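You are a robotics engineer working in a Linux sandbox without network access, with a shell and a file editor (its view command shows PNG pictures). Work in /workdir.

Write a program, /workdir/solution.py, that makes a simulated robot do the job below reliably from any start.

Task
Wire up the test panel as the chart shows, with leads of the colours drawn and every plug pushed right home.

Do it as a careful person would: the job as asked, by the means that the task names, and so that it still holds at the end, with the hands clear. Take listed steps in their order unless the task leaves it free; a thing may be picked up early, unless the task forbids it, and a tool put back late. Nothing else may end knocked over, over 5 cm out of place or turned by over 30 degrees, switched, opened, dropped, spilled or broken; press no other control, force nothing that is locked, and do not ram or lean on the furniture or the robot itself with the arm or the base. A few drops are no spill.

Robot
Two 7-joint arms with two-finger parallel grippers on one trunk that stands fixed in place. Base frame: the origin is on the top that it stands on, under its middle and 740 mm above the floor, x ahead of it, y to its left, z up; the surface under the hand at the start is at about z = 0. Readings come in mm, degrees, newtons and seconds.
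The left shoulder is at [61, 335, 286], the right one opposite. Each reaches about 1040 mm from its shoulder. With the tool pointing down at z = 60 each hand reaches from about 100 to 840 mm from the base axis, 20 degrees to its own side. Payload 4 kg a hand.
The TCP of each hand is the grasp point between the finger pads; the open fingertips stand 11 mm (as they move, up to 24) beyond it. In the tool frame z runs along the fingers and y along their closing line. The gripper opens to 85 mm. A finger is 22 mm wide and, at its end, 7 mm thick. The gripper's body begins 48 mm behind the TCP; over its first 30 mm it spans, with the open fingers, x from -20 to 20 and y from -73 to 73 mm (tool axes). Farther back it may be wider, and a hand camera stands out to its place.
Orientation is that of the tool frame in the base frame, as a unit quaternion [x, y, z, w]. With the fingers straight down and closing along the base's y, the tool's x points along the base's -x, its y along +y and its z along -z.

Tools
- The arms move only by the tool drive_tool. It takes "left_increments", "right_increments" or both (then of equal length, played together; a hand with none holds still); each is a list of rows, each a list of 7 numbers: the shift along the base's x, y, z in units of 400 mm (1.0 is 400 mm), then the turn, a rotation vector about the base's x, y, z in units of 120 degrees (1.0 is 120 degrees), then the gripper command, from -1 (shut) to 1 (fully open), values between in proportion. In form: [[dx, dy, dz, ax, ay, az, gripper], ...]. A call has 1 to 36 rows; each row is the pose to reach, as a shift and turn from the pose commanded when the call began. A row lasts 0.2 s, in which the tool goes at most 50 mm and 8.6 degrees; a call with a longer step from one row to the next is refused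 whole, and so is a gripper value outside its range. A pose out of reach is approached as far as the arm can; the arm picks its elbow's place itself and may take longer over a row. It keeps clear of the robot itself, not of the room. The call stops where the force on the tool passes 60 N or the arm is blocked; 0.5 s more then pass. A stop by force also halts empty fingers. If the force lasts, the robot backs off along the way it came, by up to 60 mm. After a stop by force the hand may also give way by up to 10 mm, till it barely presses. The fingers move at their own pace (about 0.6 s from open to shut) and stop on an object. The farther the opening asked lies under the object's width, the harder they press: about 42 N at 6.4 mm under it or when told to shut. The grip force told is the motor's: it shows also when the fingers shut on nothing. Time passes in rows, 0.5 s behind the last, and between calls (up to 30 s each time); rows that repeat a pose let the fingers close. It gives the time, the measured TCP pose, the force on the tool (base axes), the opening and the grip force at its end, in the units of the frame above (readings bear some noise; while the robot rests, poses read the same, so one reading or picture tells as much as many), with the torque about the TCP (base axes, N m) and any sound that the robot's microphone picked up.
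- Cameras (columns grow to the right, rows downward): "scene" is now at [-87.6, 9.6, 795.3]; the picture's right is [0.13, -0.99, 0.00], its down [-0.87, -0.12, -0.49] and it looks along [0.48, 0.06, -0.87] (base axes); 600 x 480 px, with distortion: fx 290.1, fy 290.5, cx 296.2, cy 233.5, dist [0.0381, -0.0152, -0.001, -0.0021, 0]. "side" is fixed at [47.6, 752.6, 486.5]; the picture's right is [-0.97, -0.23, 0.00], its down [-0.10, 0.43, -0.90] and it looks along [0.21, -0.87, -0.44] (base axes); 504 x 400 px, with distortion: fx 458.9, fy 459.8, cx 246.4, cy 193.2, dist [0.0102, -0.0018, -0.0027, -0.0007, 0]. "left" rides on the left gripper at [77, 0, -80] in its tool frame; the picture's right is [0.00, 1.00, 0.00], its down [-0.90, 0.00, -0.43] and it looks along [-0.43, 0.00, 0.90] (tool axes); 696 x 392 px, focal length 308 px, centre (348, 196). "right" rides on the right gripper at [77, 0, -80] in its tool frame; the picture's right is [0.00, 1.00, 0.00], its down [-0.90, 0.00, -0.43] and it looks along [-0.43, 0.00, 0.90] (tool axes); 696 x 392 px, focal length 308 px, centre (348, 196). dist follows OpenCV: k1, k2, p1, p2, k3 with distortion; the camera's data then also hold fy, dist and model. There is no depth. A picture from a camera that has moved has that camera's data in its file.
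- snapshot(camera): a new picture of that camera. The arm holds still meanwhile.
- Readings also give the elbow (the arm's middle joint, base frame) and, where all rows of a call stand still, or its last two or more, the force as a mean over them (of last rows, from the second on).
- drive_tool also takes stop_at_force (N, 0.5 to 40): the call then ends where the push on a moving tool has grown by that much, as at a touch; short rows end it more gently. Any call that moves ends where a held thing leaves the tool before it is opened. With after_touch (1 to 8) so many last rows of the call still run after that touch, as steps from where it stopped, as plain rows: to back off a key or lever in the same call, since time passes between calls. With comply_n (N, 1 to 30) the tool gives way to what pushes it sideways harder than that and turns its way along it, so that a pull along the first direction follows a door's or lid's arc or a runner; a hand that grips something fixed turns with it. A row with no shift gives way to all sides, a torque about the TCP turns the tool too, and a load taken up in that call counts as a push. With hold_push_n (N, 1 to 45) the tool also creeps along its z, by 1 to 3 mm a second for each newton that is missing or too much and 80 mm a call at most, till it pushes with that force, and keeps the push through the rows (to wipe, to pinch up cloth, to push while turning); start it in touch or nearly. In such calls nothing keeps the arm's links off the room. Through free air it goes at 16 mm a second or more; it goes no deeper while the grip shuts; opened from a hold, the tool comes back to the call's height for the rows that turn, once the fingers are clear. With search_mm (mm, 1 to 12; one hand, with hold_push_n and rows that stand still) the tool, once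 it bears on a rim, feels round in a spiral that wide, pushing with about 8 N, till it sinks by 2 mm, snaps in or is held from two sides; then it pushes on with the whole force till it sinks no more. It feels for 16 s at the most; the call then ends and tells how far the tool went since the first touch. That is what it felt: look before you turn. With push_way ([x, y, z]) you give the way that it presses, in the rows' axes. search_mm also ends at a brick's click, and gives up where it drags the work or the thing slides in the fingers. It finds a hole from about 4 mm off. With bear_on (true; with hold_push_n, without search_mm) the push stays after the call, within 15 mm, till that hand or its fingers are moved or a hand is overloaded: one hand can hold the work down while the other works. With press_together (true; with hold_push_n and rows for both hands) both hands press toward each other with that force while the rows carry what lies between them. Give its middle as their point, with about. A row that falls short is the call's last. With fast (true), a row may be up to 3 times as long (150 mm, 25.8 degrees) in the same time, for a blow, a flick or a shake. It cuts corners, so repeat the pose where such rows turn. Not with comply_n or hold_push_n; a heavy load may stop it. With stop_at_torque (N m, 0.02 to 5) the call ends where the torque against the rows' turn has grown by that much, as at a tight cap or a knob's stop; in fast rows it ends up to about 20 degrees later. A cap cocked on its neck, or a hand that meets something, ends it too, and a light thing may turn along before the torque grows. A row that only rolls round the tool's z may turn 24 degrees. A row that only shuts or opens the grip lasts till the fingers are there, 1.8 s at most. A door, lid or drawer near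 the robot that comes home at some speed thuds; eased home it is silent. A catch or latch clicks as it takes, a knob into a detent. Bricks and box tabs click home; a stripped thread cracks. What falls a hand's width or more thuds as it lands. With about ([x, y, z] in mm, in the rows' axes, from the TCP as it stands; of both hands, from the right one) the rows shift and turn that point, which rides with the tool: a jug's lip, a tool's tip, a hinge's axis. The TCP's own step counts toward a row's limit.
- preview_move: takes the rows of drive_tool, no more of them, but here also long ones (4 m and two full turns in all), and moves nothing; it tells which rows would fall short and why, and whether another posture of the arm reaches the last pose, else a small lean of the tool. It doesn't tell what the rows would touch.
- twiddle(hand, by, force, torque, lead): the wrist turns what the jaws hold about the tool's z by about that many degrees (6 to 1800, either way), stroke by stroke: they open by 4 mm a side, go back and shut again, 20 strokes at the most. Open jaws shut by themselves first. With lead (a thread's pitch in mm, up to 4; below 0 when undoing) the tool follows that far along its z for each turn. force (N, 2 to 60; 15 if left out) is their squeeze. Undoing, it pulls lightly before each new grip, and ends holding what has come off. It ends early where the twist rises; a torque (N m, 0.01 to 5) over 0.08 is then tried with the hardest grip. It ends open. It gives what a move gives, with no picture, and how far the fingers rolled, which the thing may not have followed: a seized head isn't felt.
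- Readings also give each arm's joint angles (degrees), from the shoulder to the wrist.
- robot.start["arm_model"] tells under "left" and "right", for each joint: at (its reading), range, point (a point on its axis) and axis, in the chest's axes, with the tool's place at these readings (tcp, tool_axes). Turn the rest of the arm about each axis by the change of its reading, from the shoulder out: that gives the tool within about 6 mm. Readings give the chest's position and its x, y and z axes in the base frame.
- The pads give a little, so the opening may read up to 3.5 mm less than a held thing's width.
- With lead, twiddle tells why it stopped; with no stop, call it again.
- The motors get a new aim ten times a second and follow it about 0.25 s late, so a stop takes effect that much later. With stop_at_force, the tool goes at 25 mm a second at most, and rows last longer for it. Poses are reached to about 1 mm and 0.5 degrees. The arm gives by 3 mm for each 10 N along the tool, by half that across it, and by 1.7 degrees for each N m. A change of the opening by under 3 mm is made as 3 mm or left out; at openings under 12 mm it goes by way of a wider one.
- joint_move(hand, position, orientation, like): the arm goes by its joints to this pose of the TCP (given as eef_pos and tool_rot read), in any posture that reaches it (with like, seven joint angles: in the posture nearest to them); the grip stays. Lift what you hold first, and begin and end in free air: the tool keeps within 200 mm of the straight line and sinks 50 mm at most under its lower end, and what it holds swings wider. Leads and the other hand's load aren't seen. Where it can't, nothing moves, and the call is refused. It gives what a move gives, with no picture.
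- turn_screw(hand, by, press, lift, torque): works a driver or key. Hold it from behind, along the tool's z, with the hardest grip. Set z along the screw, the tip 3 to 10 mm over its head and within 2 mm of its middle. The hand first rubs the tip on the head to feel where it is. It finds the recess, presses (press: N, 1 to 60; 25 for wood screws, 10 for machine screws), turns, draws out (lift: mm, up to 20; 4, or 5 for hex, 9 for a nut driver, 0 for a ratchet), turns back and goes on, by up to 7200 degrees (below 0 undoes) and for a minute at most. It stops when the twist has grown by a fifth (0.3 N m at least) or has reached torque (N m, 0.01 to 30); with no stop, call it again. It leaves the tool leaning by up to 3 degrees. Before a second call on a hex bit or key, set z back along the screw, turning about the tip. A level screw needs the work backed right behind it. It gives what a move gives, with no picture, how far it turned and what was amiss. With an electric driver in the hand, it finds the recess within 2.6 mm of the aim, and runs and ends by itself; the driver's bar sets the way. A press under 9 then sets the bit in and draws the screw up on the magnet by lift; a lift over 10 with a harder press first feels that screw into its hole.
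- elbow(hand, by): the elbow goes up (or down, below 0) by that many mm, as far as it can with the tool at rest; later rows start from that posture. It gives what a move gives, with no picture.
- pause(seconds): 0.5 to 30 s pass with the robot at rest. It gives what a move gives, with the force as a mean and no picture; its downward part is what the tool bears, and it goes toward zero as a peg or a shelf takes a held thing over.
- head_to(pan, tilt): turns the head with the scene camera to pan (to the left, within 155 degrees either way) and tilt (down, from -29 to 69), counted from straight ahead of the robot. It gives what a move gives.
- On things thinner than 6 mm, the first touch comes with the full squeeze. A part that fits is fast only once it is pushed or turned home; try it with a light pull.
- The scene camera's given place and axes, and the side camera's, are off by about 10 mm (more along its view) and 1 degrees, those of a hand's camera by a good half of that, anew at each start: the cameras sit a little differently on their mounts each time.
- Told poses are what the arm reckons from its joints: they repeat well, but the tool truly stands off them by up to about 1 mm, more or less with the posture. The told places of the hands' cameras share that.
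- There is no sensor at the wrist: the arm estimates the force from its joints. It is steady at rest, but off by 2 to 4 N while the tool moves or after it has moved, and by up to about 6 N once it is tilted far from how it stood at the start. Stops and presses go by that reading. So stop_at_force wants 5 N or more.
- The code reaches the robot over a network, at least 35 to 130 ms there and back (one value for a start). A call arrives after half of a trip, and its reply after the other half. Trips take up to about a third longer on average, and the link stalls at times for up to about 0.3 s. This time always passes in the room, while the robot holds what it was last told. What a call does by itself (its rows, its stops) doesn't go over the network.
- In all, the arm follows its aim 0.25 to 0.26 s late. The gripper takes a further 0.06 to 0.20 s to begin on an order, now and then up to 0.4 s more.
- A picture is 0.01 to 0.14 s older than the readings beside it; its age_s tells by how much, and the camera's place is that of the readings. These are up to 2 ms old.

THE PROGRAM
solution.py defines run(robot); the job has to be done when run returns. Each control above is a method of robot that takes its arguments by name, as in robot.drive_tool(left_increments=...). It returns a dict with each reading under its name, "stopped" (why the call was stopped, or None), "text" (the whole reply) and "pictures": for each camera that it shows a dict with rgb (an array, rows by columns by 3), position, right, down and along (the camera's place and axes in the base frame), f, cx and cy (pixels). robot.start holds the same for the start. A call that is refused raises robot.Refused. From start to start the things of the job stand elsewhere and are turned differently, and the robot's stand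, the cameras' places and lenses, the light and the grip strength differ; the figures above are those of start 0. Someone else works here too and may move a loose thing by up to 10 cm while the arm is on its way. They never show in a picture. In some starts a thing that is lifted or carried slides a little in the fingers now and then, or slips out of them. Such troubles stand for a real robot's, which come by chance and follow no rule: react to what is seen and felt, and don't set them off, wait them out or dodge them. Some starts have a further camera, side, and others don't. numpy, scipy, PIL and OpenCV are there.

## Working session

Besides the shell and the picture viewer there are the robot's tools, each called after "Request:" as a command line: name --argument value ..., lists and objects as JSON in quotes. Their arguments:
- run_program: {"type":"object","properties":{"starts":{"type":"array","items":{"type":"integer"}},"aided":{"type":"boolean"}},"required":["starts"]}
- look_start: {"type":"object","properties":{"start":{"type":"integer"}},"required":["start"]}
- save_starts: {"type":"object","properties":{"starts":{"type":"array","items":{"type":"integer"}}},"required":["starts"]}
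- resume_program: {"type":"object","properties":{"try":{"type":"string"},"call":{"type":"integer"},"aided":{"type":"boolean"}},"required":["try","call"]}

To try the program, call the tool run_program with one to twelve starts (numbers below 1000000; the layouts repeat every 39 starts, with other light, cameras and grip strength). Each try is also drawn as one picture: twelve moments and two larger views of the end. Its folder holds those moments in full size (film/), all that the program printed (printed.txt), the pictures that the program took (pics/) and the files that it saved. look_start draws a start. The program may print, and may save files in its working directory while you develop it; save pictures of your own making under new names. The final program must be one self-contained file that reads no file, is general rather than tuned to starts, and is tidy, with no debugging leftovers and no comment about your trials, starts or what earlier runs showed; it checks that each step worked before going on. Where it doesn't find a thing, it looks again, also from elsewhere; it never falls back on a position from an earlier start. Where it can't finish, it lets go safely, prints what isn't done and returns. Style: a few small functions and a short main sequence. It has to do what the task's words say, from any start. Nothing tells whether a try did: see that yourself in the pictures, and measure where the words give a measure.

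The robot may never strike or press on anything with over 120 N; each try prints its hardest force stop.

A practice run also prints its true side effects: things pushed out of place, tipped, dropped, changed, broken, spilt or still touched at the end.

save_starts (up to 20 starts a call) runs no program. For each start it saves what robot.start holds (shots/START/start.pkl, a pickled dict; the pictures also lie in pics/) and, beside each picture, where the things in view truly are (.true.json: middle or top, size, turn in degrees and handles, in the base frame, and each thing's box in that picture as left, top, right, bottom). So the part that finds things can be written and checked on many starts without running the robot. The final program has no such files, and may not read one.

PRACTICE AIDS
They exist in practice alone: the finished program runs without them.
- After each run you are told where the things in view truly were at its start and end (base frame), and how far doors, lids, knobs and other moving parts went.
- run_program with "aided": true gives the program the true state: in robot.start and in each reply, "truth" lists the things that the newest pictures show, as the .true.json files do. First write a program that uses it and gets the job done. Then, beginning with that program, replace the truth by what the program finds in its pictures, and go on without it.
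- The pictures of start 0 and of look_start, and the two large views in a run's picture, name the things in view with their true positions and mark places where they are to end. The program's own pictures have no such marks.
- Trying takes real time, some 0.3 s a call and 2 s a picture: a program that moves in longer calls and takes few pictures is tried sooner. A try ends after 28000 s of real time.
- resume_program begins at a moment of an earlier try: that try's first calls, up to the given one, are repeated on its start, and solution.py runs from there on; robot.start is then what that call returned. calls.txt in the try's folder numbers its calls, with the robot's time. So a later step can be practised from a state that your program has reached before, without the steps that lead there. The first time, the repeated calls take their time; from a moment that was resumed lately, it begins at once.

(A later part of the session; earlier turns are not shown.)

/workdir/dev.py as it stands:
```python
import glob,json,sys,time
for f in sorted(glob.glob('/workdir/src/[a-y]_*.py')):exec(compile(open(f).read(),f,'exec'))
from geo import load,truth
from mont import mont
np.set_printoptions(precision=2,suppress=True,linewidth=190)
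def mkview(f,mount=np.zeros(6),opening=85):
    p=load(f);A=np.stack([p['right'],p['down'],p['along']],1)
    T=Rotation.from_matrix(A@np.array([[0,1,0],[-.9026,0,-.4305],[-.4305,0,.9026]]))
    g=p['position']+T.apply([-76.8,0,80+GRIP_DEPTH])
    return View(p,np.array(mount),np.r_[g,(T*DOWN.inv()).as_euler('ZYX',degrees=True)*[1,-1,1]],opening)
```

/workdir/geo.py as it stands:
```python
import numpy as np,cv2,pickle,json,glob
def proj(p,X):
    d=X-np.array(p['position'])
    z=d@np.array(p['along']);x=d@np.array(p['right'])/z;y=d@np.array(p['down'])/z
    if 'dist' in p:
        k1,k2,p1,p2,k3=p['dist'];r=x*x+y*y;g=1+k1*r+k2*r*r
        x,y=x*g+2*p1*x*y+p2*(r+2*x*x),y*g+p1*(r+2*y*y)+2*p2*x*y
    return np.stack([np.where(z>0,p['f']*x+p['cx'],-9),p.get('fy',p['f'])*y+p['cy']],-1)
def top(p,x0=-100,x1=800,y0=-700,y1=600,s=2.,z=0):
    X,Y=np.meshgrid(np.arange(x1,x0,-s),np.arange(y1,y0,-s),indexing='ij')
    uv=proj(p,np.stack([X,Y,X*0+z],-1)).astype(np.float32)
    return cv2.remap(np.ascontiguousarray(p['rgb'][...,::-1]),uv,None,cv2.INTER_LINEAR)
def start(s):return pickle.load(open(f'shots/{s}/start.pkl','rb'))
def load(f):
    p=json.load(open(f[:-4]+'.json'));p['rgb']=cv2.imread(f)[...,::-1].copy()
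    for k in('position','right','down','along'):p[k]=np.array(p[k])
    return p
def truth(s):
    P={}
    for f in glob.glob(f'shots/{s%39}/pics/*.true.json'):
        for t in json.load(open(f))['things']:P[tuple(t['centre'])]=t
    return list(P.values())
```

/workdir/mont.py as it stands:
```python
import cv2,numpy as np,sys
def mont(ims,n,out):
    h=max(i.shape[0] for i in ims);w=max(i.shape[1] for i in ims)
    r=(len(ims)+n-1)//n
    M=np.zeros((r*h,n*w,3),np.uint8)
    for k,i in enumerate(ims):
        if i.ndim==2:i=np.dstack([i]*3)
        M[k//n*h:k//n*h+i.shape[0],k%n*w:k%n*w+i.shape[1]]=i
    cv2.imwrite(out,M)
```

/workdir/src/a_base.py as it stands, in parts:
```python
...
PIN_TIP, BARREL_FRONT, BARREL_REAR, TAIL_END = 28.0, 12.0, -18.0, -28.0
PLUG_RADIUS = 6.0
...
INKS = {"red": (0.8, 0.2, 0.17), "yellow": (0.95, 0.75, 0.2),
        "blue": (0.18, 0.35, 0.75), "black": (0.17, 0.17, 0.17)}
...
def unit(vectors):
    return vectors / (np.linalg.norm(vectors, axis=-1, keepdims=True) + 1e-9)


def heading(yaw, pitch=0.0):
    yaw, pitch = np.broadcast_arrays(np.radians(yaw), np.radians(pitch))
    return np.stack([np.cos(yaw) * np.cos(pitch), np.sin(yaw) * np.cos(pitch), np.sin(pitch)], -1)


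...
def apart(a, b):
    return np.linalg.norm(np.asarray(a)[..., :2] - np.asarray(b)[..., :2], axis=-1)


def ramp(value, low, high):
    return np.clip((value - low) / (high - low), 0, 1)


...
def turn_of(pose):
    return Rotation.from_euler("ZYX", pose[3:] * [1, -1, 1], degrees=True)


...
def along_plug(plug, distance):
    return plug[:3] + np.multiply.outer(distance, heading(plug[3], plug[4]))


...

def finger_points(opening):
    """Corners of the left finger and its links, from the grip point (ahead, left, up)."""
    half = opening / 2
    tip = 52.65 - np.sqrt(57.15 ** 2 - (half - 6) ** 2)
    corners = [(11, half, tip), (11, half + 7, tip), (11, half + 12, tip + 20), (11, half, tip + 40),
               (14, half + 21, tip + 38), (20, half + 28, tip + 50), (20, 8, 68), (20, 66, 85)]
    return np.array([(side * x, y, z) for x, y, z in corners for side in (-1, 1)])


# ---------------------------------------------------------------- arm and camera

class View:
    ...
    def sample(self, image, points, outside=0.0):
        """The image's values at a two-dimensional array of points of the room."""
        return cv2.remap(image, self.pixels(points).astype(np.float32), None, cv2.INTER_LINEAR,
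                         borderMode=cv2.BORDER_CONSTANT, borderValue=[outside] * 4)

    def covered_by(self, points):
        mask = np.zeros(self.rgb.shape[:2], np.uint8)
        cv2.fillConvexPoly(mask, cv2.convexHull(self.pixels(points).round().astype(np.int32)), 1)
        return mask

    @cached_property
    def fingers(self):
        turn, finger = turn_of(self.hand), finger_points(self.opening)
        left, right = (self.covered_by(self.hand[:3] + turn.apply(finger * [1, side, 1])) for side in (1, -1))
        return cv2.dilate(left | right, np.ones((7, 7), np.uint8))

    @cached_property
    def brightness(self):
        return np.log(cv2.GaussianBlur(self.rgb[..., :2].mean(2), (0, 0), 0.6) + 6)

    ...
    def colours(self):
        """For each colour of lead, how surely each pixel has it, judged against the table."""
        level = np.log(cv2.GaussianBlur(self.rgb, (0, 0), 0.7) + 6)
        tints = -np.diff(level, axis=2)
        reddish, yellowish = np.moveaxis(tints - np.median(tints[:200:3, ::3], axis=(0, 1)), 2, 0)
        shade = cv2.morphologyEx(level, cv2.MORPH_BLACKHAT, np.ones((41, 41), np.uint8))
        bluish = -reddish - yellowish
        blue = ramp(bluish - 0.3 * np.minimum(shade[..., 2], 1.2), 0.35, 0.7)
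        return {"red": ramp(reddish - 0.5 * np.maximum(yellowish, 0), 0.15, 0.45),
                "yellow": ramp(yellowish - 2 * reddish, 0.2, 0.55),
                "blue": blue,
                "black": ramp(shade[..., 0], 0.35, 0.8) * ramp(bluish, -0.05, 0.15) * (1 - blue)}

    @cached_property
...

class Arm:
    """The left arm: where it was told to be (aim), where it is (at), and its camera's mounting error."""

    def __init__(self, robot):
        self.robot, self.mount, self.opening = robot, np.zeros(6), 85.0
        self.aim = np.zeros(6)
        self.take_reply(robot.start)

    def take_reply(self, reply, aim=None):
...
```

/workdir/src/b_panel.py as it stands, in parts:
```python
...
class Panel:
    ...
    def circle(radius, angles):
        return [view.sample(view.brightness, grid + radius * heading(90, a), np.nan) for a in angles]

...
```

View /workdir/v/m.png

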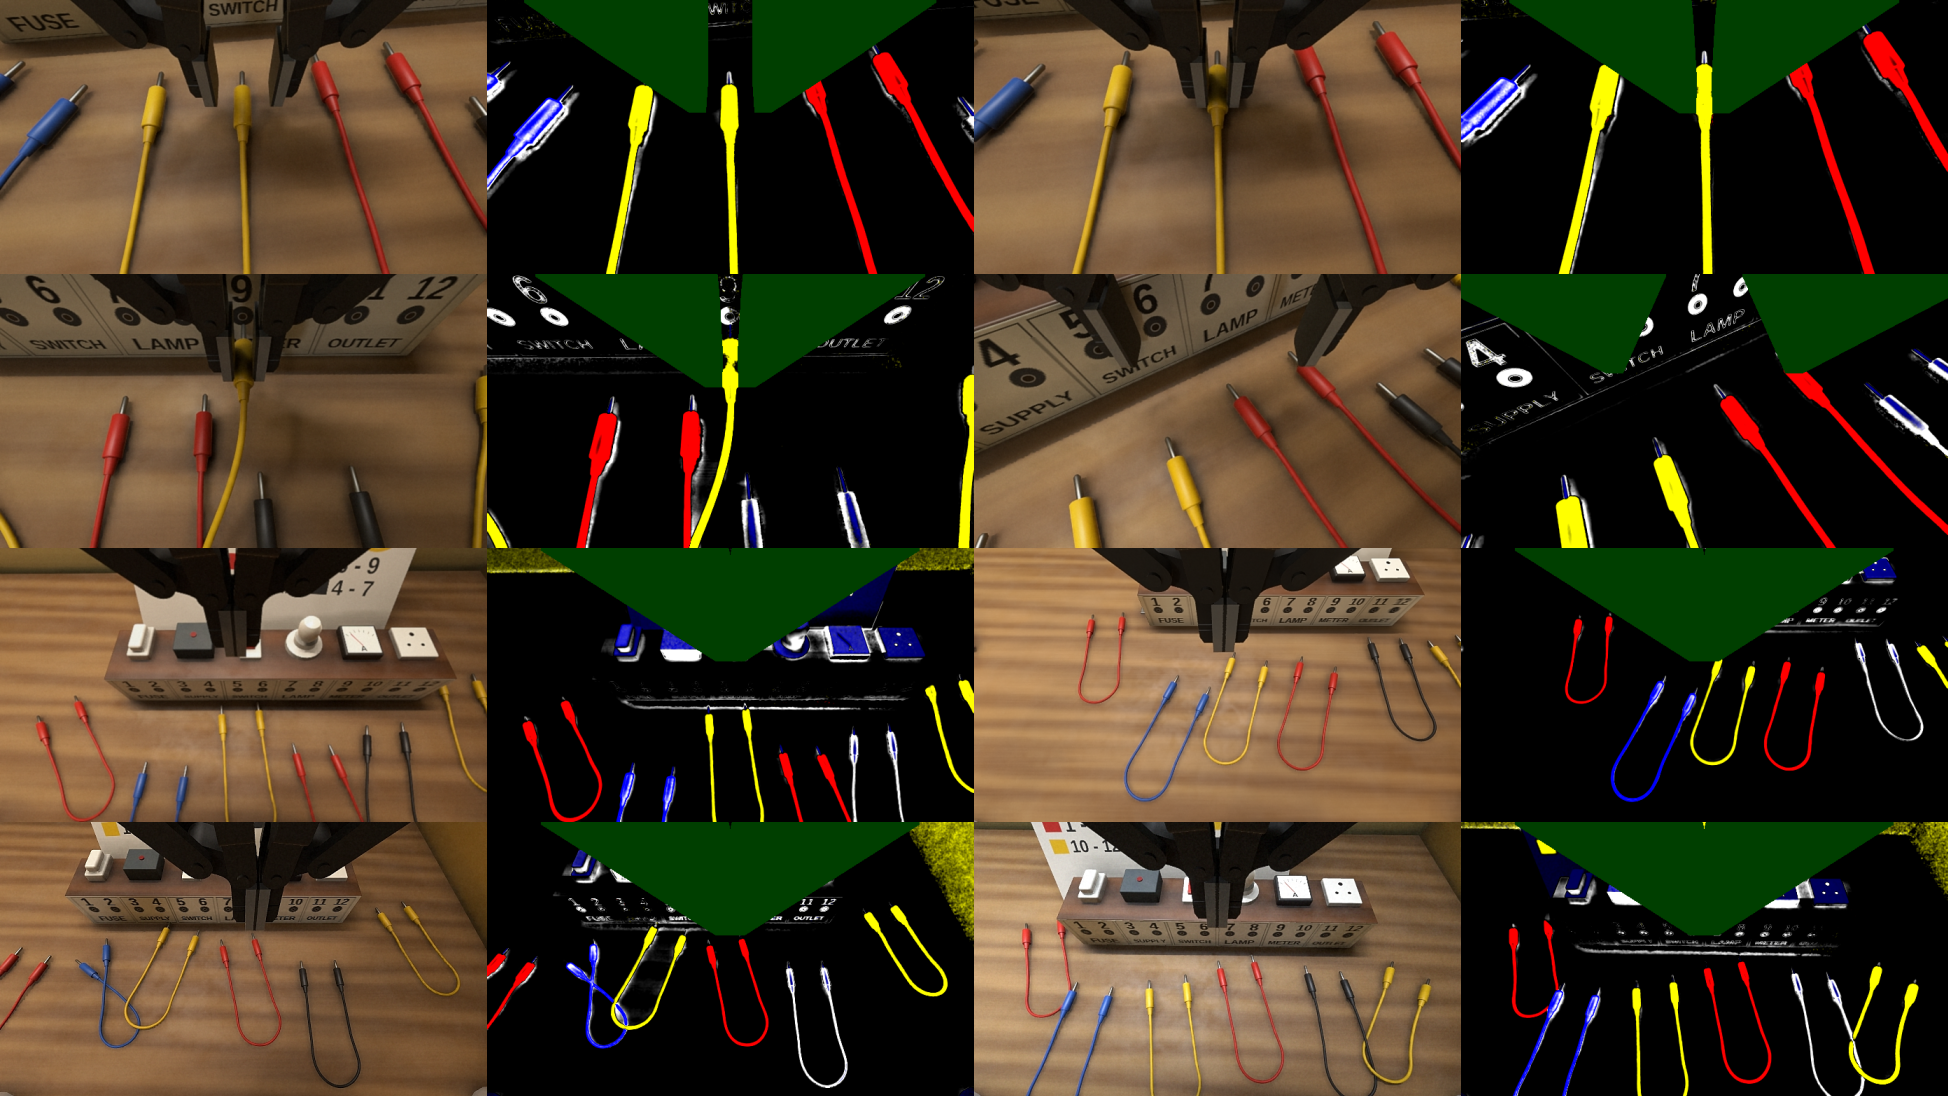

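```bash
cd /workdir && cat > src/c_plugs.py <<'E'
# ---------------------------------------------------------------- plugs and cords

def table_grid(low, high, step):
    xs, ys = (np.arange(low[axis], high[axis], step) for axis in (0, 1))
    return np.stack(np.broadcast_arrays(xs[:, None], ys, PLUG_RADIUS), -1)


def plug_pattern(yaw, step):
    """Weights that reward colour on the barrel and tail, and none beside and ahead of them."""
    span = np.arange(-(36 // step), 36 // step + 1) * step
    along, across = (np.add.outer(span * way[0], span * way[1]) for way in heading([yaw, yaw + 90]))
    parts = [(0.8, -17, 11, 0, 4.8), (0.2, -34, -19, 0, 2.2), (-0.55, -17, 11, 8.5, 13),
             (-0.4, 16, 33, 0, 5), (-0.15, -32, -23, 6, 10)]
    pattern = 0
    for weight, rear, front, inner, outer in parts:
        part = (along >= rear) & (along <= front) & (abs(across) >= inner) & (abs(across) <= outer)
        pattern += weight * part / part.sum()
    return pattern


def plugs_in(share, grid, least=0.6):
    """The poses of the plugs in a top view of one colour, the clearest first."""
    step, yaws = grid[1, 0, 0] - grid[0, 0, 0], np.arange(-180, 180, 7.5)
    scores = np.array([cv2.filter2D(share, -1, plug_pattern(yaw, step)) for yaw in yaws])
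    best, plugs = scores.max(0), []
    while best.max() > least:
        i, j = np.unravel_index(best.argmax(), best.shape)
        plugs.append(np.r_[grid[i, j], yaws[scores[:, i, j].argmax()], best.max()])
        for part in along_plug(plugs[-1], [-18, -9, 0, 9]):
            best[apart(grid, part) < 9] = 0
    return plugs
E
cat > t5.py <<'E'
exec(open('dev.py').read())
import pickle
R=[]
fs=[(f,0) for f in sorted(glob.glob('runs/008_*/pics/014_left.png'))]+[(f,85) for f in sorted(glob.glob('shots/*/pics/000_left.png')+glob.glob('shots/*/pics/000_right.png'))]
for f,o in fs:
    v=mkview(f,opening=o);g=table_grid((100,-350),(430,350),2.)
    level = np.log(cv2.GaussianBlur(v.rgb, (0, 0), 0.7) + 6)
    tints=-np.diff(level,axis=2);tints-=np.median(tints[:200:3, ::3], axis=(0, 1))
    shade = cv2.morphologyEx(level, cv2.MORPH_BLACKHAT, np.ones((41, 41), np.uint8))
    F=np.dstack([tints,shade[...,0]]).astype(np.float32)
    for c in INKS:
        for p in plugs_in(v.sample(v.colours[c]*(1-v.fingers),g),g)[:2]:
            R.append((c,f,v.sample(F,along_plug(p,np.arange(-12,8,4.))[:,None]+np.outer([-2,0,2],heading(p[3]+90))).reshape(-1,3)))
    R.append(('table',f,F[:160:12,::24].reshape(-1,3)))
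pickle.dump(R,open('v/stats.pkl','wb'))
col=dict(red=(0,0,255),yellow=(0,200,200),blue=(255,80,0),black=(0,0,0),table=(0,170,0))
A=np.full((700,1400,3),255,np.uint8)
for k in np.arange(-2,2.1,.5):
    cv2.line(A,(int(350+k*200),0),(int(350+k*200),700),(200,)*3) if abs(k)<1.7 else 0;cv2.line(A,(0,int(350-k*200)),(1400,int(350-k*200)),(200,)*3);cv2.line(A,(int(1000+k*200),0),(int(1000+k*200),700),(200,)*3) if k>-1.5 else 0
for c,f,X in sorted(R,key=lambda r:r[0]!='table'):
    for r,y,s in X:
        cv2.circle(A,(int(350+r*200),int(350-y*200)),1,col[c],-1)
        cv2.circle(A,(int(1000+(-r-y)*200),int(650-s*200)),1,col[c],-1)
cv2.imwrite('v/m.png',A)
E
time python t5.py
```

```text
real	0m50.636s
user	0m50.640s
sys	0m0.152s
```

View /workdir/v/m.png

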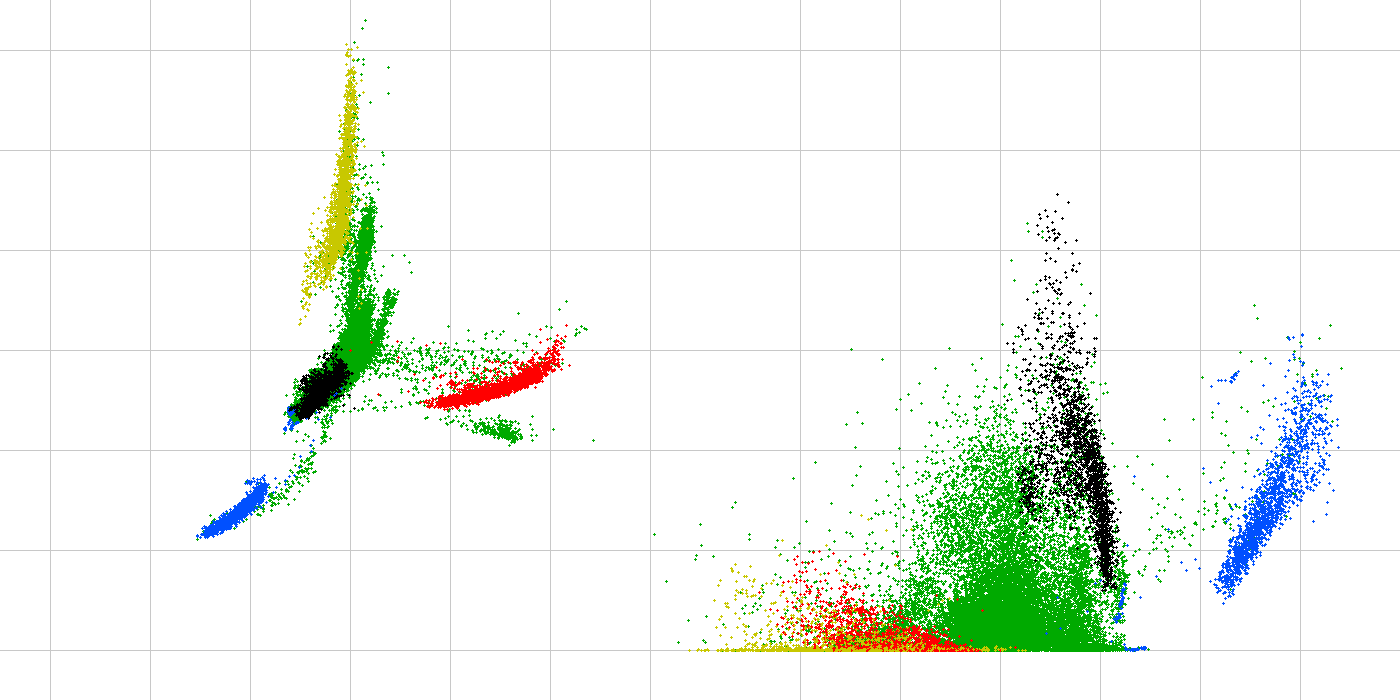

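```bash
cd /workdir && python - <<'E'
s=open('src/a_base.py').read()
a=s.index('        shade = cv2.morph');b=s.index('class Arm')
s=s[:a]+'''        shade = cv2.morphologyEx(level[..., 0], cv2.MORPH_BLACKHAT, np.ones((45, 45), np.uint8))
        bluish = -reddish - yellowish
        blue = ramp(bluish, 0.58, 0.85)
        dark = ramp(bluish + 0.25 * shade, 0.3, 0.5) * ramp(shade, 0.1, 0.3)
        shares = {"red": ramp(reddish - 0.5 * np.maximum(yellowish, 0), 0.15, 0.45),
                  "yellow": ramp(yellowish - 2 * reddish, 0.2, 0.55),
                  "blue": blue, "black": dark * (1 - cv2.dilate(blue, np.ones((5, 5), np.uint8)))}
        return {colour: share * (1 - self.fingers) for colour, share in shares.items()}


'''+s[b:]
a=s.index('def finger_points');b=s.index('# ---------------------------------------------------------------- arm')
s=s[:a]+'''def finger_blocks(hand, opening):
    """The corners of each finger's end and of the links behind it."""
    half = opening / 2
    tip = 52.65 - np.sqrt(57.15 ** 2 - (half - 6) ** 2)
    end = [(11, half, tip), (11, half + 8, tip), (11, half + 15, tip + 30), (11, half, tip + 40)]
    links = [(14, half + 4, tip + 38), (16, half + 28, tip + 38), (20, 8, 70), (20, 66, 85)]
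    return [hand[:3] + turn_of(hand).apply([(ahead * x, side * y, z) for x, y, z in block for ahead in (-1, 1)])
            for block in (end, links) for side in (-1, 1)]


'''+s[b:]
a=s.index('        turn, finger = turn_of');b=s.index('    @cached_property\n    def brightness')
s=s[:a]+'''        masks = [self.covered_by(block) for block in finger_blocks(self.hand, self.opening)]
        return cv2.dilate(np.max(masks, 0), np.ones((7, 7), np.uint8))

'''+s[b:]
open('src/a_base.py','w').write(s)
E
cat > t6.py <<'E'
exec(open('dev.py').read())
M=[0.05,-1.81,-1.22,-0.26,0.12,0.3]
ims=[]
for f,o in[('runs/004_start0/pics/030_left.png',30),('runs/004_start0/pics/032_left.png',11.6)]:
    v=mkview(f,M,o);g=table_grid((200,-100),(380,250),1.5)
    for c in INKS:
        for p in plugs_in(v.sample(v.colours[c],g),g):
            print(c,p);p[4]=0
            a=heading(p[3]);side=unit(np.cross(a,p[:3]-v.eye))
            G=p[:3]+np.arange(-40,40,1/6)[None,:,None]*a+np.arange(-12,12,1/6)[:,None,None]*side
            im=(255*(v.sample(v.rgb,G)[...,::-1]/255)**.7).astype(np.uint8).copy()
            for t in(-28,-18,12,28):cv2.line(im,((t+40)*6,0),((t+40)*6,30),(255,255,255))
            for t in range(-6,7,2):cv2.line(im,(0,(t+12)*6),(30,(t+12)*6),(255,255,255))
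            ims.append(im)
mont(ims,3,'v/m1.png')
ims=[]
for f,o in[('runs/004_start0/pics/032_left.png',11.6),('runs/004_start0/pics/017_left.png',85)]:
    v=mkview(f,M,o);im=v.rgb[...,::-1].astype(np.uint8).copy();im[...,1]+=v.fingers*40;ims.append(im[::-1,::-1][:200])
mont(ims,2,'v/m2.png');mont([cv2.imread('v/m1.png'),cv2.imread('v/m2.png')],1,'v/m.png')
E
python t6.py
```

```text
red [309.5  -68.5    6.     0.     0.93]
red [288.5  -10.     6.     0.     0.82]
red [282.5  -65.5    6.   165.     0.68]
red [245.   -65.5    6.   172.5    0.67]
yellow [294.5   48.5    6.    -7.5    0.99]
yellow [296.   105.5    6.    -7.5    0.98]
yellow [267.5   53.     6.   165.     0.74]
yellow [269.   111.5    6.   165.     0.64]
blue [297.5  168.5    6.   -22.5    0.87]
red [309.5  -68.5    6.     0.     0.92]
red [290.   -10.     6.     0.     0.81]
red [282.5  -65.5    6.   165.     0.69]
red [245.   -65.5    6.   172.5    0.66]
yellow [300.5  107.     6.     0.     0.98]
yellow [294.5   48.5    6.    -7.5    0.89]
yellow [ 273.5  105.5    6.  -172.5    0.7]
yellow [267.5   53.     6.   165.     0.69]
blue [299.   168.5    6.   -22.5    0.88]
```

View /workdir/v/m.png

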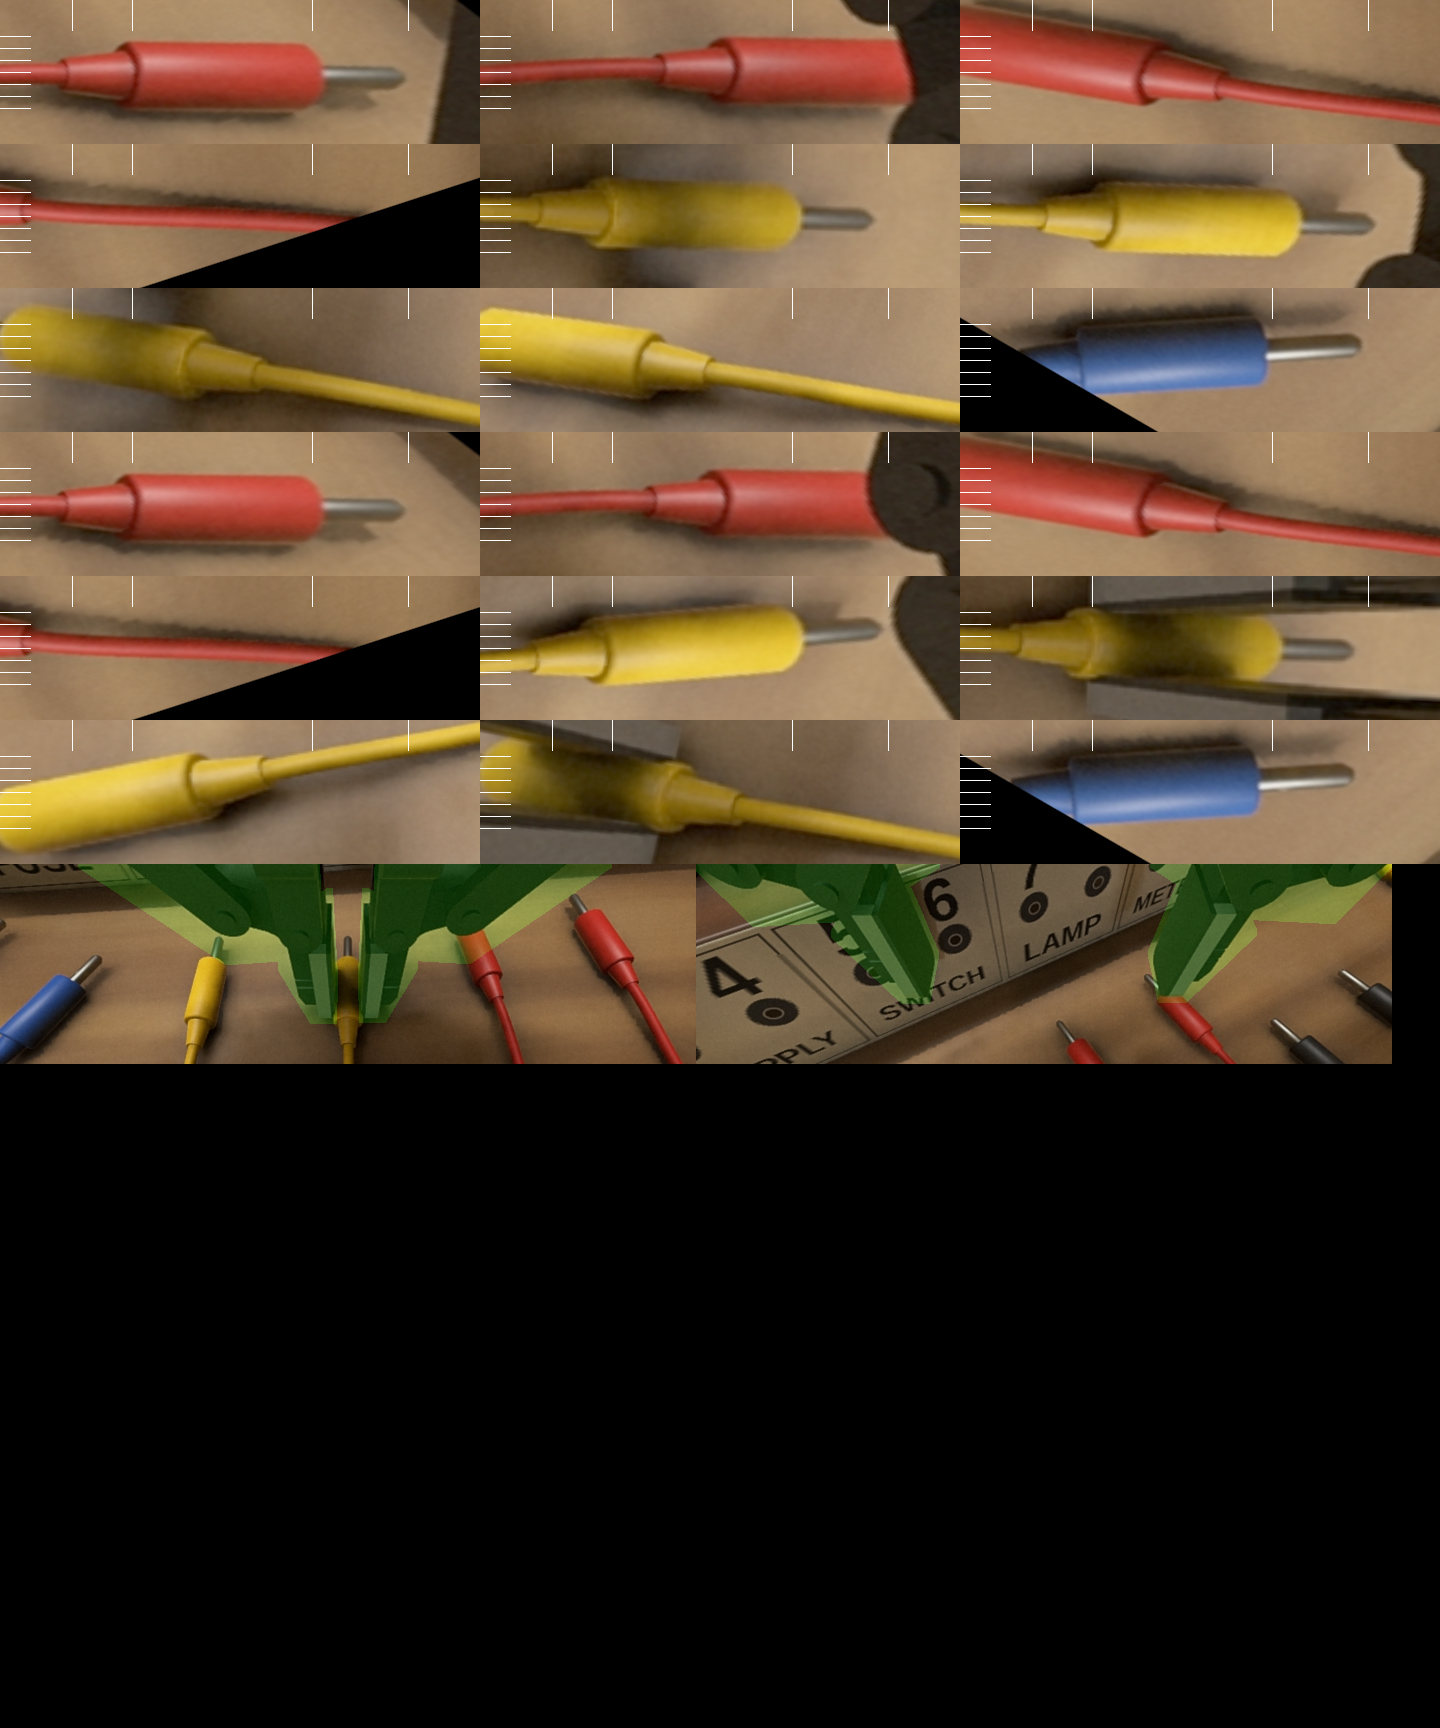

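```bash
cd /workdir && sed -E 's/ q \[[^]]*\] el \[[^]]*\]//' runs/005_start0/printed.txt | cut -c1-260 | head -50; cat runs/005_start0/calls.txt | tail -5 | cut -c1-200; ls runs/005_start0 runs/005_start0/film; cat shots/0/pics/000_left.true.json | head -c 900
```

```text
 t 32.5 [334.9, -96.3, 62.8] [-0.11  0.11 -0.  ] F [0.3, -0.9, -2.0] T [0.18, 0.19, -0.04] w 11.6 41.4 []
 t 34.4 [334.9, -96.2, 62.9] [-0.11  0.11 -0.  ] F [0.3, -0.9, -2.0] T [0.17, 0.21, -0.04] w 11.6 41.7 []
[0.  0.4 0.4] t 35.2 [334.9, -96.3, 64.0] [-0.11  0.11 -0.  ] F [0.9, -0.7, -1.7] T [0.18, 0.27, -0.03] w 11.6 42.0 []
[0.  0.4 0.4] t 36.0 [334.9, -95.4, 64.1] [-0.11  0.11 -0.  ] F [1.6, 0.4, -0.9] T [0.04, 0.4, -0.06] w 11.6 42.1 []
[0.  0.4 0.4] t 36.9 [334.8, -95.3, 64.9] [-0.11  0.23 -0.  ] F [1.5, -0.7, -1.4] T [0.19, 0.36, -0.06] w 11.6 42.0 []
[0.  0.4 0.4] t 37.7 [334.8, -94.4, 64.8] [-0.11  0.11 -0.  ] F [1.0, -0.8, -0.7] T [0.23, 0.23, -0.06] w 11.6 41.6 []
[ 0.  -0.4 -0.4] t 38.5 [334.8, -95.6, 65.0] [-0.11  0.23 -0.  ] F [1.9, -0.4, -1.0] T [0.1, 0.32, -0.11] w 11.6 41.3 []
[ 0.  -0.4 -0.4] t 39.4 [335.0, -95.5, 63.4] [-0.11  0.11 -0.  ] F [0.4, -1.1, 0.4] T [0.19, 0.1, -0.03] w 11.6 41.7 []
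[ 0.  -0.4 -0.4] t 40.2 [335.0, -95.6, 63.6] [-0.11  0.11 -0.  ] F [0.4, -1.1, 0.4] T [0.18, 0.1, -0.03] w 11.6 41.8 []
[ 0.  -0.4 -0.4] t 41.1 [335.0, -96.4, 63.7] [-0.11  0.23 -0.  ] F [0.7, -1.1, -0.4] T [0.12, 0.22, -0.06] w 11.6 41.8 []
[ 0.   0.7 -0.5] t 41.9 [335.1, -95.1, 62.4] [-0.11  0.11 -0.  ] F [0.5, -0.8, -0.8] T [0.08, 0.14, -0.03] w 11.6 41.5 []
[6. 0. 0.] t 43.1 [340.6, -95.4, 62.4] [-0.11  0.23 -0.  ] F [0.6, -1.6, -0.8] T [0.12, 0.06, -0.07] w 11.6 42.1 []
[2. 0. 0.] t 44.5 [343.3, -95.4, 62.6] [-0.11  0.23 -0.  ] F [-0.9, -1.7, -1.4] T [0.13, -0.16, -0.11] w 11.6 41.4 []
[2. 0. 0.] t 45.7 [344.5, -95.6, 62.9] [-0.11  0.23 -0.  ] F [-0.5, -0.5, -0.1] T [0.0, 0.04, -0.14] w 11.6 41.9 []
[2. 0. 0.] t 47.0 [346.4, -95.7, 63.3] [-0.23  0.11 -0.11] F [-2.6, -1.1, -0.8] T [-0.06, -0.19, -0.15] w 11.6 41.6 []
[2. 0. 0.] t 48.3 [347.5, -95.6, 63.4] [-0.23  0.23 -0.  ] F [-3.2, -2.4, -1.0] T [0.06, -0.12, -0.16] w 11.6 42.3 []
[2. 0. 0.] t 49.6 [348.2, -95.7, 63.3] [-0.34  0.23 -0.  ] F [-5.4, -0.7, 1.0] T [-0.14, -0.2, -0.12] w 11.6 42.1 []
[2. 0. 0.] t 50.9 [350.6, -95.5, 63.3] [-0.23  0.34 -0.  ] F [-2.9, -0.8, -1.0] T [-0.21, 0.17, -0.15] w 11.6 41.6 []
[2. 0. 0.] t 52.1 [352.4, -95.6, 63.4] [-0.23  0.46 -0.  ] F [-5.0, -1.2, 0.0] T [-0.13, 0.06, -0.14] w 11.6 41.7 []
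[2. 0. 0.] t 53.5 [352.8, -95.8, 63.4] [-0.23  0.46 -0.  ] F [-7.5, -0.2, 2.2] T [-0.13, -0.03, -0.14] w 11.6 41.5 []
[2. 0. 0.] t 54.7 [353.6, -95.8, 63.4] [-0.23  0.57  0.11] F [-10.5, 1.8, 2.7] T [-0.1, -0.1, -0.06] w 11.6 42.2 []
[2. 0. 0.] t 56.0 [354.4, -95.8, 63.6] [-0.23  0.69  0.23] F [-12.4, 2.6, 2.7] T [-0.17, -0.13, -0.07] w 11.6 41.3 []
[2. 0. 0.] t 57.4 [354.9, -95.7, 63.6] [-0.34  0.8   0.23] F [-13.3, 2.1, 3.0] T [-0.11, 0.01, -0.06] w 11.6 41.8 []
[2. 0. 0.] t 58.6 [357.2, -95.8, 63.6] [-0.34  0.8   0.11] F [-13.8, 0.7, 3.1] T [-0.03, -0.03, -0.07] w 11.6 41.8 []
[2. 0. 0.] t 59.8 [358.7, -95.9, 63.5] [-0.34  0.8   0.23] F [-12.0, 0.2, 4.3] T [0.09, 0.2, -0.05] w 11.6 41.3 ['heard: snap']
[-3.  0.  0.] t 61.0 [358.7, -96.0, 63.4] [-0.23  0.57  0.11] F [-8.4, 0.3, 3.6] T [0.09, 0.14, -0.04] w 11.6 41.8 []
[0. 0. 0.] t 62.9 [358.7, -95.9, 63.4] [-0.23  0.57  0.11] F [0.3, -0.9, -0.9] T [0.04, -0.01, -0.05] w 24.1 0.0 []
[-20.   0.  60.] t 64.3 [344.2, -95.1, 123.4] [-0.23  0.11  0.11] F [1.5, -0.1, -1.0] T [0.07, 0.21, -0.21] w 24.1 0.0 []
 t 66.0 [300.1, -0.3, 199.9] [-0.23  0.    0.  ] F [0.2, -1.6, -1.5] T [0.28, -0.04, -0.11] w 24.1 0.1 []
69 64.3 s drive_tool
70 64.4 s snapshot
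71 64.5 s snapshot
72 66.0 s drive_tool
73 66.2 s snapshot
runs/005_start0:
calls.txt
film
film.png
pics
printed.txt
solution.py

runs/005_start0/film:
00_0s.png
01_5s.png
02_11s.png
03_23s.png
04_28s.png
05_34s.png
06_39s.png
07_44s.png
08_50s.png
09_60s.png
10_66s.png
11_66s.png
{"time_s": 0.0, "things": [{"name": "red patch lead", "centre": [149.0, 247.0, 4.0], "corners": [[94.0, 254.0, 2.0], [108.0, 211.0, 3.0], [227.0, 239.0, 7.0], [210.0, 295.0, 6.0]], "top_z": 7.0}, {"name": "red banana plug", "centre": [235.0, 303.0, 6.0], "size": [12.0, 12.0, 56.0], "yaw": -73.0, "tilt": 90, "foot_top_z": [0.0, 12.0], "box": [469, 0, 481, 41]}, {"name": "red banana plug", "centre": [252.0, 246.0, 6.0], "size": [12.0, 12.0, 56.0], "yaw": -75.0, "tilt": 90, "foot_top_z": [0.0, 13.0], "box": [423, 8, 435, 56]}, {"name": "red patch lead", "centre": [209.0, -42.0, 3.0], "corners": [[158.0, -20.0, 2.0], [160.0, -65.0, 2.0], [282.0, -69.0, 6.0], [281.0, -11.0, 6.0]], "top_z": 6.0, "box": [177, 0, 235, 58]}, {"name": "red banana plug", "centre": [307.0, -11.0, 6.0], "size": [12.0, 12.0, 56.0], "yaw": -89.0, "tilt": 90, "foot_top_z": [0.0, 12.0], "box": [231, 56, 243, 100]}, {"nam
```

```bash
cd /workdir && cat > src/c_plugs.py <<'E'
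# ---------------------------------------------------------------- plugs in pictures

def plug_scores(view, colour, middles, yaw):
    """How much the picture looks like a level plug at each of the places, from 0 to 1."""
    axis = heading(yaw)
    sides = unit(np.cross(axis, middles - view.eye))[:, None]

    def share(alongs, acrosses):
        along, across = np.array(list(product(alongs, acrosses))).T[..., None]
        return view.sample(view.colours[colour], middles[:, None] + along * axis + across * sides).mean(1)

    barrel, flanks = share(range(-17, 12, 4), (-4, 0, 4)), share(range(-15, 12, 6), (-8.5, 8.5))
    cord, neck = share((-22, -27, -32, -37, -42), (0,)), share((-24, -28), (-5.5, 5.5))
    ahead = (share((17, 21, 25), (-4, 4)) + share((20, 32, 36), (0,))) / 2
    return barrel ** 2 * (1 - 0.8 * flanks) * (1 - 0.7 * ahead) * (0.5 + 0.5 * cord) * (1 - 0.3 * neck)


def spot_plugs(view, colour, centre, radius, least=0.45):
    """The rough poses of the plugs of one colour that lie on the table round a place, the clearest first."""
    span = np.arange(-radius, radius, 1.5)
    grid = np.stack(np.broadcast_arrays(centre[0] + span[:, None], centre[1] + span, PLUG_RADIUS), -1)
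    top = view.sample(view.colours[colour], grid)
    middles = grid[(cv2.blur(top, (5, 5)) > 0.65) & (cv2.blur(top, (25, 25)) < 0.7)][:30000]
    if not len(middles):
        return []
    yaws = np.arange(-180, 180, 6.0)
    scores = np.array([plug_scores(view, colour, middles, yaw) for yaw in yaws])
    best, plugs = scores.max(0), []
    while best.max() > least:
        index = best.argmax()
        plugs.append(np.r_[middles[index], yaws[scores[:, index].argmax()], 0])
        for part in along_plug(plugs[-1], range(-24, 19, 6)):
            best[apart(middles, part) < 8] = 0
    return plugs


def outline_strokes():
    """Short strokes round a plug, as (along, across, bulge of a rim) at both their ends."""
    rear, front = np.radians([45, 25, 5]), np.radians(np.linspace(0, 90, 6))
    lines = [[(along, 2.5 + 0.13 * (along - TAIL_END), 0) for along in np.linspace(-27.5, -22, 4)],
             [(-17.2, 5.5 * np.cos(angle), -5.5 * np.sin(angle)) for angle in rear],
             [(along, 5.5, 0) for along in np.linspace(-16, 10, 10)],
             [(11.2, 5.5 * np.cos(angle), 5.5 * np.sin(angle)) for angle in front],
             [(24, 2, 0), (26.2, 2, 0), (PIN_TIP, 0.8, 0), (PIN_TIP, 0, 0.6)]]
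    half = np.array([line[i:i + 2] for line in lines for i in range(len(line) - 1)])
    return np.concatenate([half, half[:, ::-1] * [1, -1, 1]])


OUTLINE = outline_strokes()


def outline(view, plug):
    """The pixels of the plug's outline and the way outward at each."""
    axis, sight = heading(plug[3], plug[4]), plug[:3] - view.eye
    side = unit(np.cross(axis, sight))
    ends = view.pixels(plug[:3] + OUTLINE @ [axis, side, np.cross(axis, side) * np.sign(sight @ axis)])
    return ends.mean(1), unit(ends[:, 1] - ends[:, 0]) @ [[0, -1], [1, 0]]


def edges_near(view, colour, plug, leeway):
    """The picture's edges within leeway pixels of the outline: their pixels, normals and sureness."""
    pixels, normals = outline(view, plug)
    steps = np.arange(-leeway, leeway + 0.01, 0.1)

    def across(image, shift):
        places = pixels[:, None] + (steps + shift)[:, None] * normals[:, None]
        return cv2.remap(image, places.astype(np.float32), None, cv2.INTER_CUBIC, borderValue=[1] * 4)

    contrast = np.linalg.norm(across(view.levels, 0.8) - across(view.levels, -0.8), axis=2)
    fading = np.clip(across(view.colours[colour], -2) - across(view.colours[colour], 2.5), 0.1, 1)
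    fading[OUTLINE[:, 0, 0] > BARREL_FRONT] = 1
    strength = contrast * fading * (1 - 0.5 * (steps / leeway) ** 2)
    sureness = ramp(strength.max(1), 0.03, 0.15) * (across(view.fingers, 1).max(1) == 0)
    return pixels + steps[strength.argmax(1), None] * normals, normals, sureness


def fit_plug(views, colour, guess, slack):
    """The pose near the guess whose outline fits the views best, and the share of the outline that fits."""
    plug = guess
    for leeway in (7, 4, 2.5, 1.5):
        edges = [edges_near(view, colour, plug, leeway) for view in views]

        def gaps(pose):
            return np.concatenate([((outline(view, pose)[0] - pixels) * normals).sum(1)
                                   for view, (pixels, normals, _) in zip(views, edges)])

        sureness = np.concatenate([edge[2] for edge in edges])
        plug = least_squares(lambda pose: np.r_[gaps(pose) * sureness, 0.4 * (pose - guess) / slack],
                             plug, loss="soft_l1", f_scale=0.5).x
    return plug, np.mean(sureness * (abs(gaps(plug)) < 1.1))


E
python - <<'E'
s=open('/workdir/src/a_base.py').read()
s=s.replace('''    @cached_property
    def colours(self):
        """For each colour of lead, how surely each pixel has it, judged against the table."""
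        level = np.log(cv2.GaussianBlur(self.rgb, (0, 0), 0.7) + 6)
        tints = -np.diff(level, axis=2)
''','''    @cached_property
    def levels(self):
        return np.log(cv2.GaussianBlur(self.rgb, (0, 0), 0.7) + 6)

    @cached_property
    def colours(self):
        """For each colour of lead, how surely each pixel has it, judged against the table."""
        tints = -np.diff(self.levels, axis=2)
''').replace("cv2.morphologyEx(level[..., 0]","cv2.morphologyEx(self.levels[..., 0]").replace('''        shares = {"red": ramp(reddish - 0.5 * np.maximum(yellowish, 0), 0.15, 0.45),
                  "yellow": ramp(yellowish - 2 * reddish, 0.2, 0.55),
                  "blue": blue, "black": dark * (1 - cv2.dilate(blue, np.ones((5, 5), np.uint8)))}
        return {colour: share * (1 - self.fingers) for colour, share in shares.items()}
''','''        return {"red": ramp(reddish - 0.5 * np.maximum(yellowish, 0), 0.15, 0.45),
                "yellow": ramp(yellowish - 2 * reddish, 0.2, 0.55),
                "blue": blue,
                "black": dark * (1 - cv2.dilate(blue, np.ones((5, 5), np.uint8))) * (1 - self.fingers)}
''').replace("cv2.dilate(np.max(masks, 0), np.ones((7, 7), np.uint8))","np.max(masks, 0)").replace("(11, half + 8, tip), (11, half + 15, tip + 30)","(11, half + 8, tip), (11, half + 15, tip + 25)").replace("(16, half + 28, tip + 38)","(16, half + 26, tip + 38)")
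open('/workdir/src/a_base.py','w').write(s)
E
cat >> dev.py <<'E'
def drawfit(v,c,p,k=4,half=50):
    px,n,s=edges_near(v,c,p,1.5);o=outline(v,p)[0];m=v.pixels(p[:3]).round()
    A=np.array([[-k,0,k*(m[0]+half)],[0,-k,k*(m[1]+half)]],float)
    im=cv2.warpAffine((255*(v.rgb[...,::-1]/255)**.65).astype(np.uint8),A,(2*half*k,2*half*k),flags=cv2.INTER_CUBIC)
    for a,b,w in zip(o,px,s):
        cv2.circle(im,tuple((A@np.r_[a,1]).round().astype(int).tolist()),1,(255,255,255),-1)
        if w>.3:cv2.circle(im,tuple((A@np.r_[b,1]).round().astype(int).tolist()),1,(0,255,0),-1)
    return im
E
cat > t6.py <<'E'
exec(open('dev.py').read())
M=[0.05,-1.81,-1.22,-0.26,0.12,0.3]
V={n:mkview(glob.glob(f'runs/00[45]_start0/pics/{n:03d}_left.png')[0],M,o) for n,o in[(3,85),(6,85),(8,85),(10,85),(13,85),(15,85),(17,85),(20,30),(22,30),(30,30),(32,11.6),(36,11.6),(41,11.6)]}
for n,v in V.items():
    t=time.time();P={c:spot_plugs(v,c,(250,0),450) for c in INKS}
    print(n,v.hand.round(),round(time.time()-t,1),' '.join(c[:3]+str(p[[0,1,3]].astype(int).tolist())+'%.2f'%plug_scores(v,c,p[None,:3],p[3])[0] for c in P for p in P[c]) if n<12 else '')
ims=[]
for c,g,ns in[('yellow',[292,49,6,-6,0],[(15,17),(17,20),(20,),(22,),(30,),(17,22),(32,)]),('red',[308,-69,6,0,0],[(15,17),(17,20),(20,),(22,),(30,),(17,22)])]:
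    for n in ns:
        p,q=fit_plug([V[i] for i in n],c,np.array(g,float),np.array([10,10,2,20,5]));print(c,n,p,round(q,2))
        if n==(17,22):ims+=[drawfit(V[i],c,p) for i in n]
for n in(32,36,41):
    v=V[n];g=np.r_[v.hand[:3]+heading(v.hand[3])*4-[0,0,1],v.hand[3],0]
    p,q=fit_plug([v],'yellow',g,np.array([3,3,3,3,5]));print(n,turn_of(v.hand).inv().apply(p[:3]-v.hand[:3]),p[3:]-v.hand[3:5],q);ims.append(drawfit(v,'yellow',p))
p=spot_plugs(V[17],'black',(250,-120),50)[0];p,q=fit_plug([V[17]],'black',p,np.array([10,10,2,20,5]));print(p,q);ims.append(drawfit(V[17],'black',p))
mont(ims,4,'v/m.png')
E
python t6.py
```

```text
3 [250.  30. 230.   0.  -0.  -0.] 1.4 red[235, 301, 18]1.00 red[308, -69, 0]0.99 red[251, 246, 18]0.99 red[307, -10, 0]0.98 red[509, 40, -180]0.48 yel[298, 106, -6]0.99 yel[311, -327, -24]0.99 yel[337, -276, -24]0.99 yel[292, 48, -6]0.97 blu[323, 220, -30]0.94 blu[295, 168, -30]0.92 bla[542, -120, -90]0.66 bla[253, -106, 6]0.56 bla[253, -165, 6]0.51 bla[656, -99, 96]0.50 bla[533, -126, 0]0.49 bla[473, 156, 84]0.46
6 [259.  30. 103.  -0.  25.  -0.] 0.6 red[307, -10, 0]1.00 red[308, -67, 0]1.00 yel[292, 48, -6]1.00 yel[298, 105, -6]0.98 blu[295, 169, -24]0.95 blu[323, 220, -24]0.86 bla[253, -108, 0]0.65 bla[635, -412, -90]0.47
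8 [338. 130.  42.  -0.  25.  -0.] 0.4 yel[299, 106, -6]1.00 yel[292, 49, -6]0.90 blu[325, 220, -30]0.97 blu[296, 169, -24]0.94 bla[488, -133, -54]0.49 bla[454, -94, 138]0.47
10 [339.  -0.  42.  -0.  25.  -0.] 0.4 red[307, -67, 0]1.00 red[308, -10, 0]1.00 yel[293, 48, -6]0.90 yel[298, 106, 0]0.70 bla[454, -258, 132]0.57 bla[482, 171, 36]0.57 bla[454, -79, 162]0.56 bla[487, -231, -36]0.51 bla[457, 147, -138]0.47 bla[452, -195, 138]0.45
13 [ 338. -121.   42.    0.   25.   -0.] 0.4 
15 [330.  -0.  42.  30.   0.  -0.] 0.3 
17 [332.   0.  40. -30.   0.   0.] 0.3 
20 [292.  49.  80.  -6.   0.  -0.] 0.3 
22 [288.  48.  25.  -6.  -0.  -0.] 0.2 
30 [288.  48.   8.  -6.  -0.  -0.] 0.2 
32 [288.  49.   8.  -6.  -0.  -0.] 0.2 
36 [288.  50.  38.  -6.  -0.  -0.] 0.3 
41 [335. -96.  43.  -0.  -0.  -0.] 0.2 
yellow (15, 17) [292.12  48.74   5.12  -5.61  -1.01] 0.95
yellow (17, 20) [291.73  48.59   7.01  -5.69  -0.95] 0.98
yellow (20,) [293.26  48.24   3.16  -5.81   1.71] 1.0
yellow (22,) [293.82  48.65   1.61  -5.7    3.7 ] 1.0
yellow (30,) [291.79  48.67   4.76  -5.81   2.06] 0.98
yellow (17, 22) [292.27  48.84   4.27  -5.74   1.38] 0.95
yellow (32,) [291.82  48.26   4.78  -5.62   2.27] 0.55
red (15, 17) [308.54 -68.38   4.96   1.79   1.14] 0.91
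red (17, 20) [308.74 -69.08   4.34   2.38   1.88] 0.91
red (20,) [309.22 -69.78   3.77   2.41   1.8 ] 1.0
red (22,) [308.85 -68.99   4.37   1.93   0.67] 1.0
red (30,) [308.94 -69.47   4.53   3.16   1.64] 0.86
red (17, 22) [308.4  -68.27   5.06   1.54   0.47] 0.91
32 [ 4.14 -0.22 -3.03] [0.22 2.37] 0.5227272727272727
36 [ 6.01 -0.01 -4.91] [0.29 2.82] 0.5454545454545454
41 [ 4.88 -0.01 -3.04] [0.19 2.32] 0.5454545454545454Traceback (most recent call last):
  File "/workdir/t6.py", line 15, in <module>
    p=spot_plugs(V[17],'black',(250,-120),50)[0];p,q=fit_plug([V[17]],'black',p,np.array([10,10,2,20,5]));print(p,q);ims.append(drawfit(V[17],'black',p))
      ~~~~~~~~~~~~~~~~~~~~~~~~~~~~~~~~~~~~~~~^^^
IndexError: list index out of range
```

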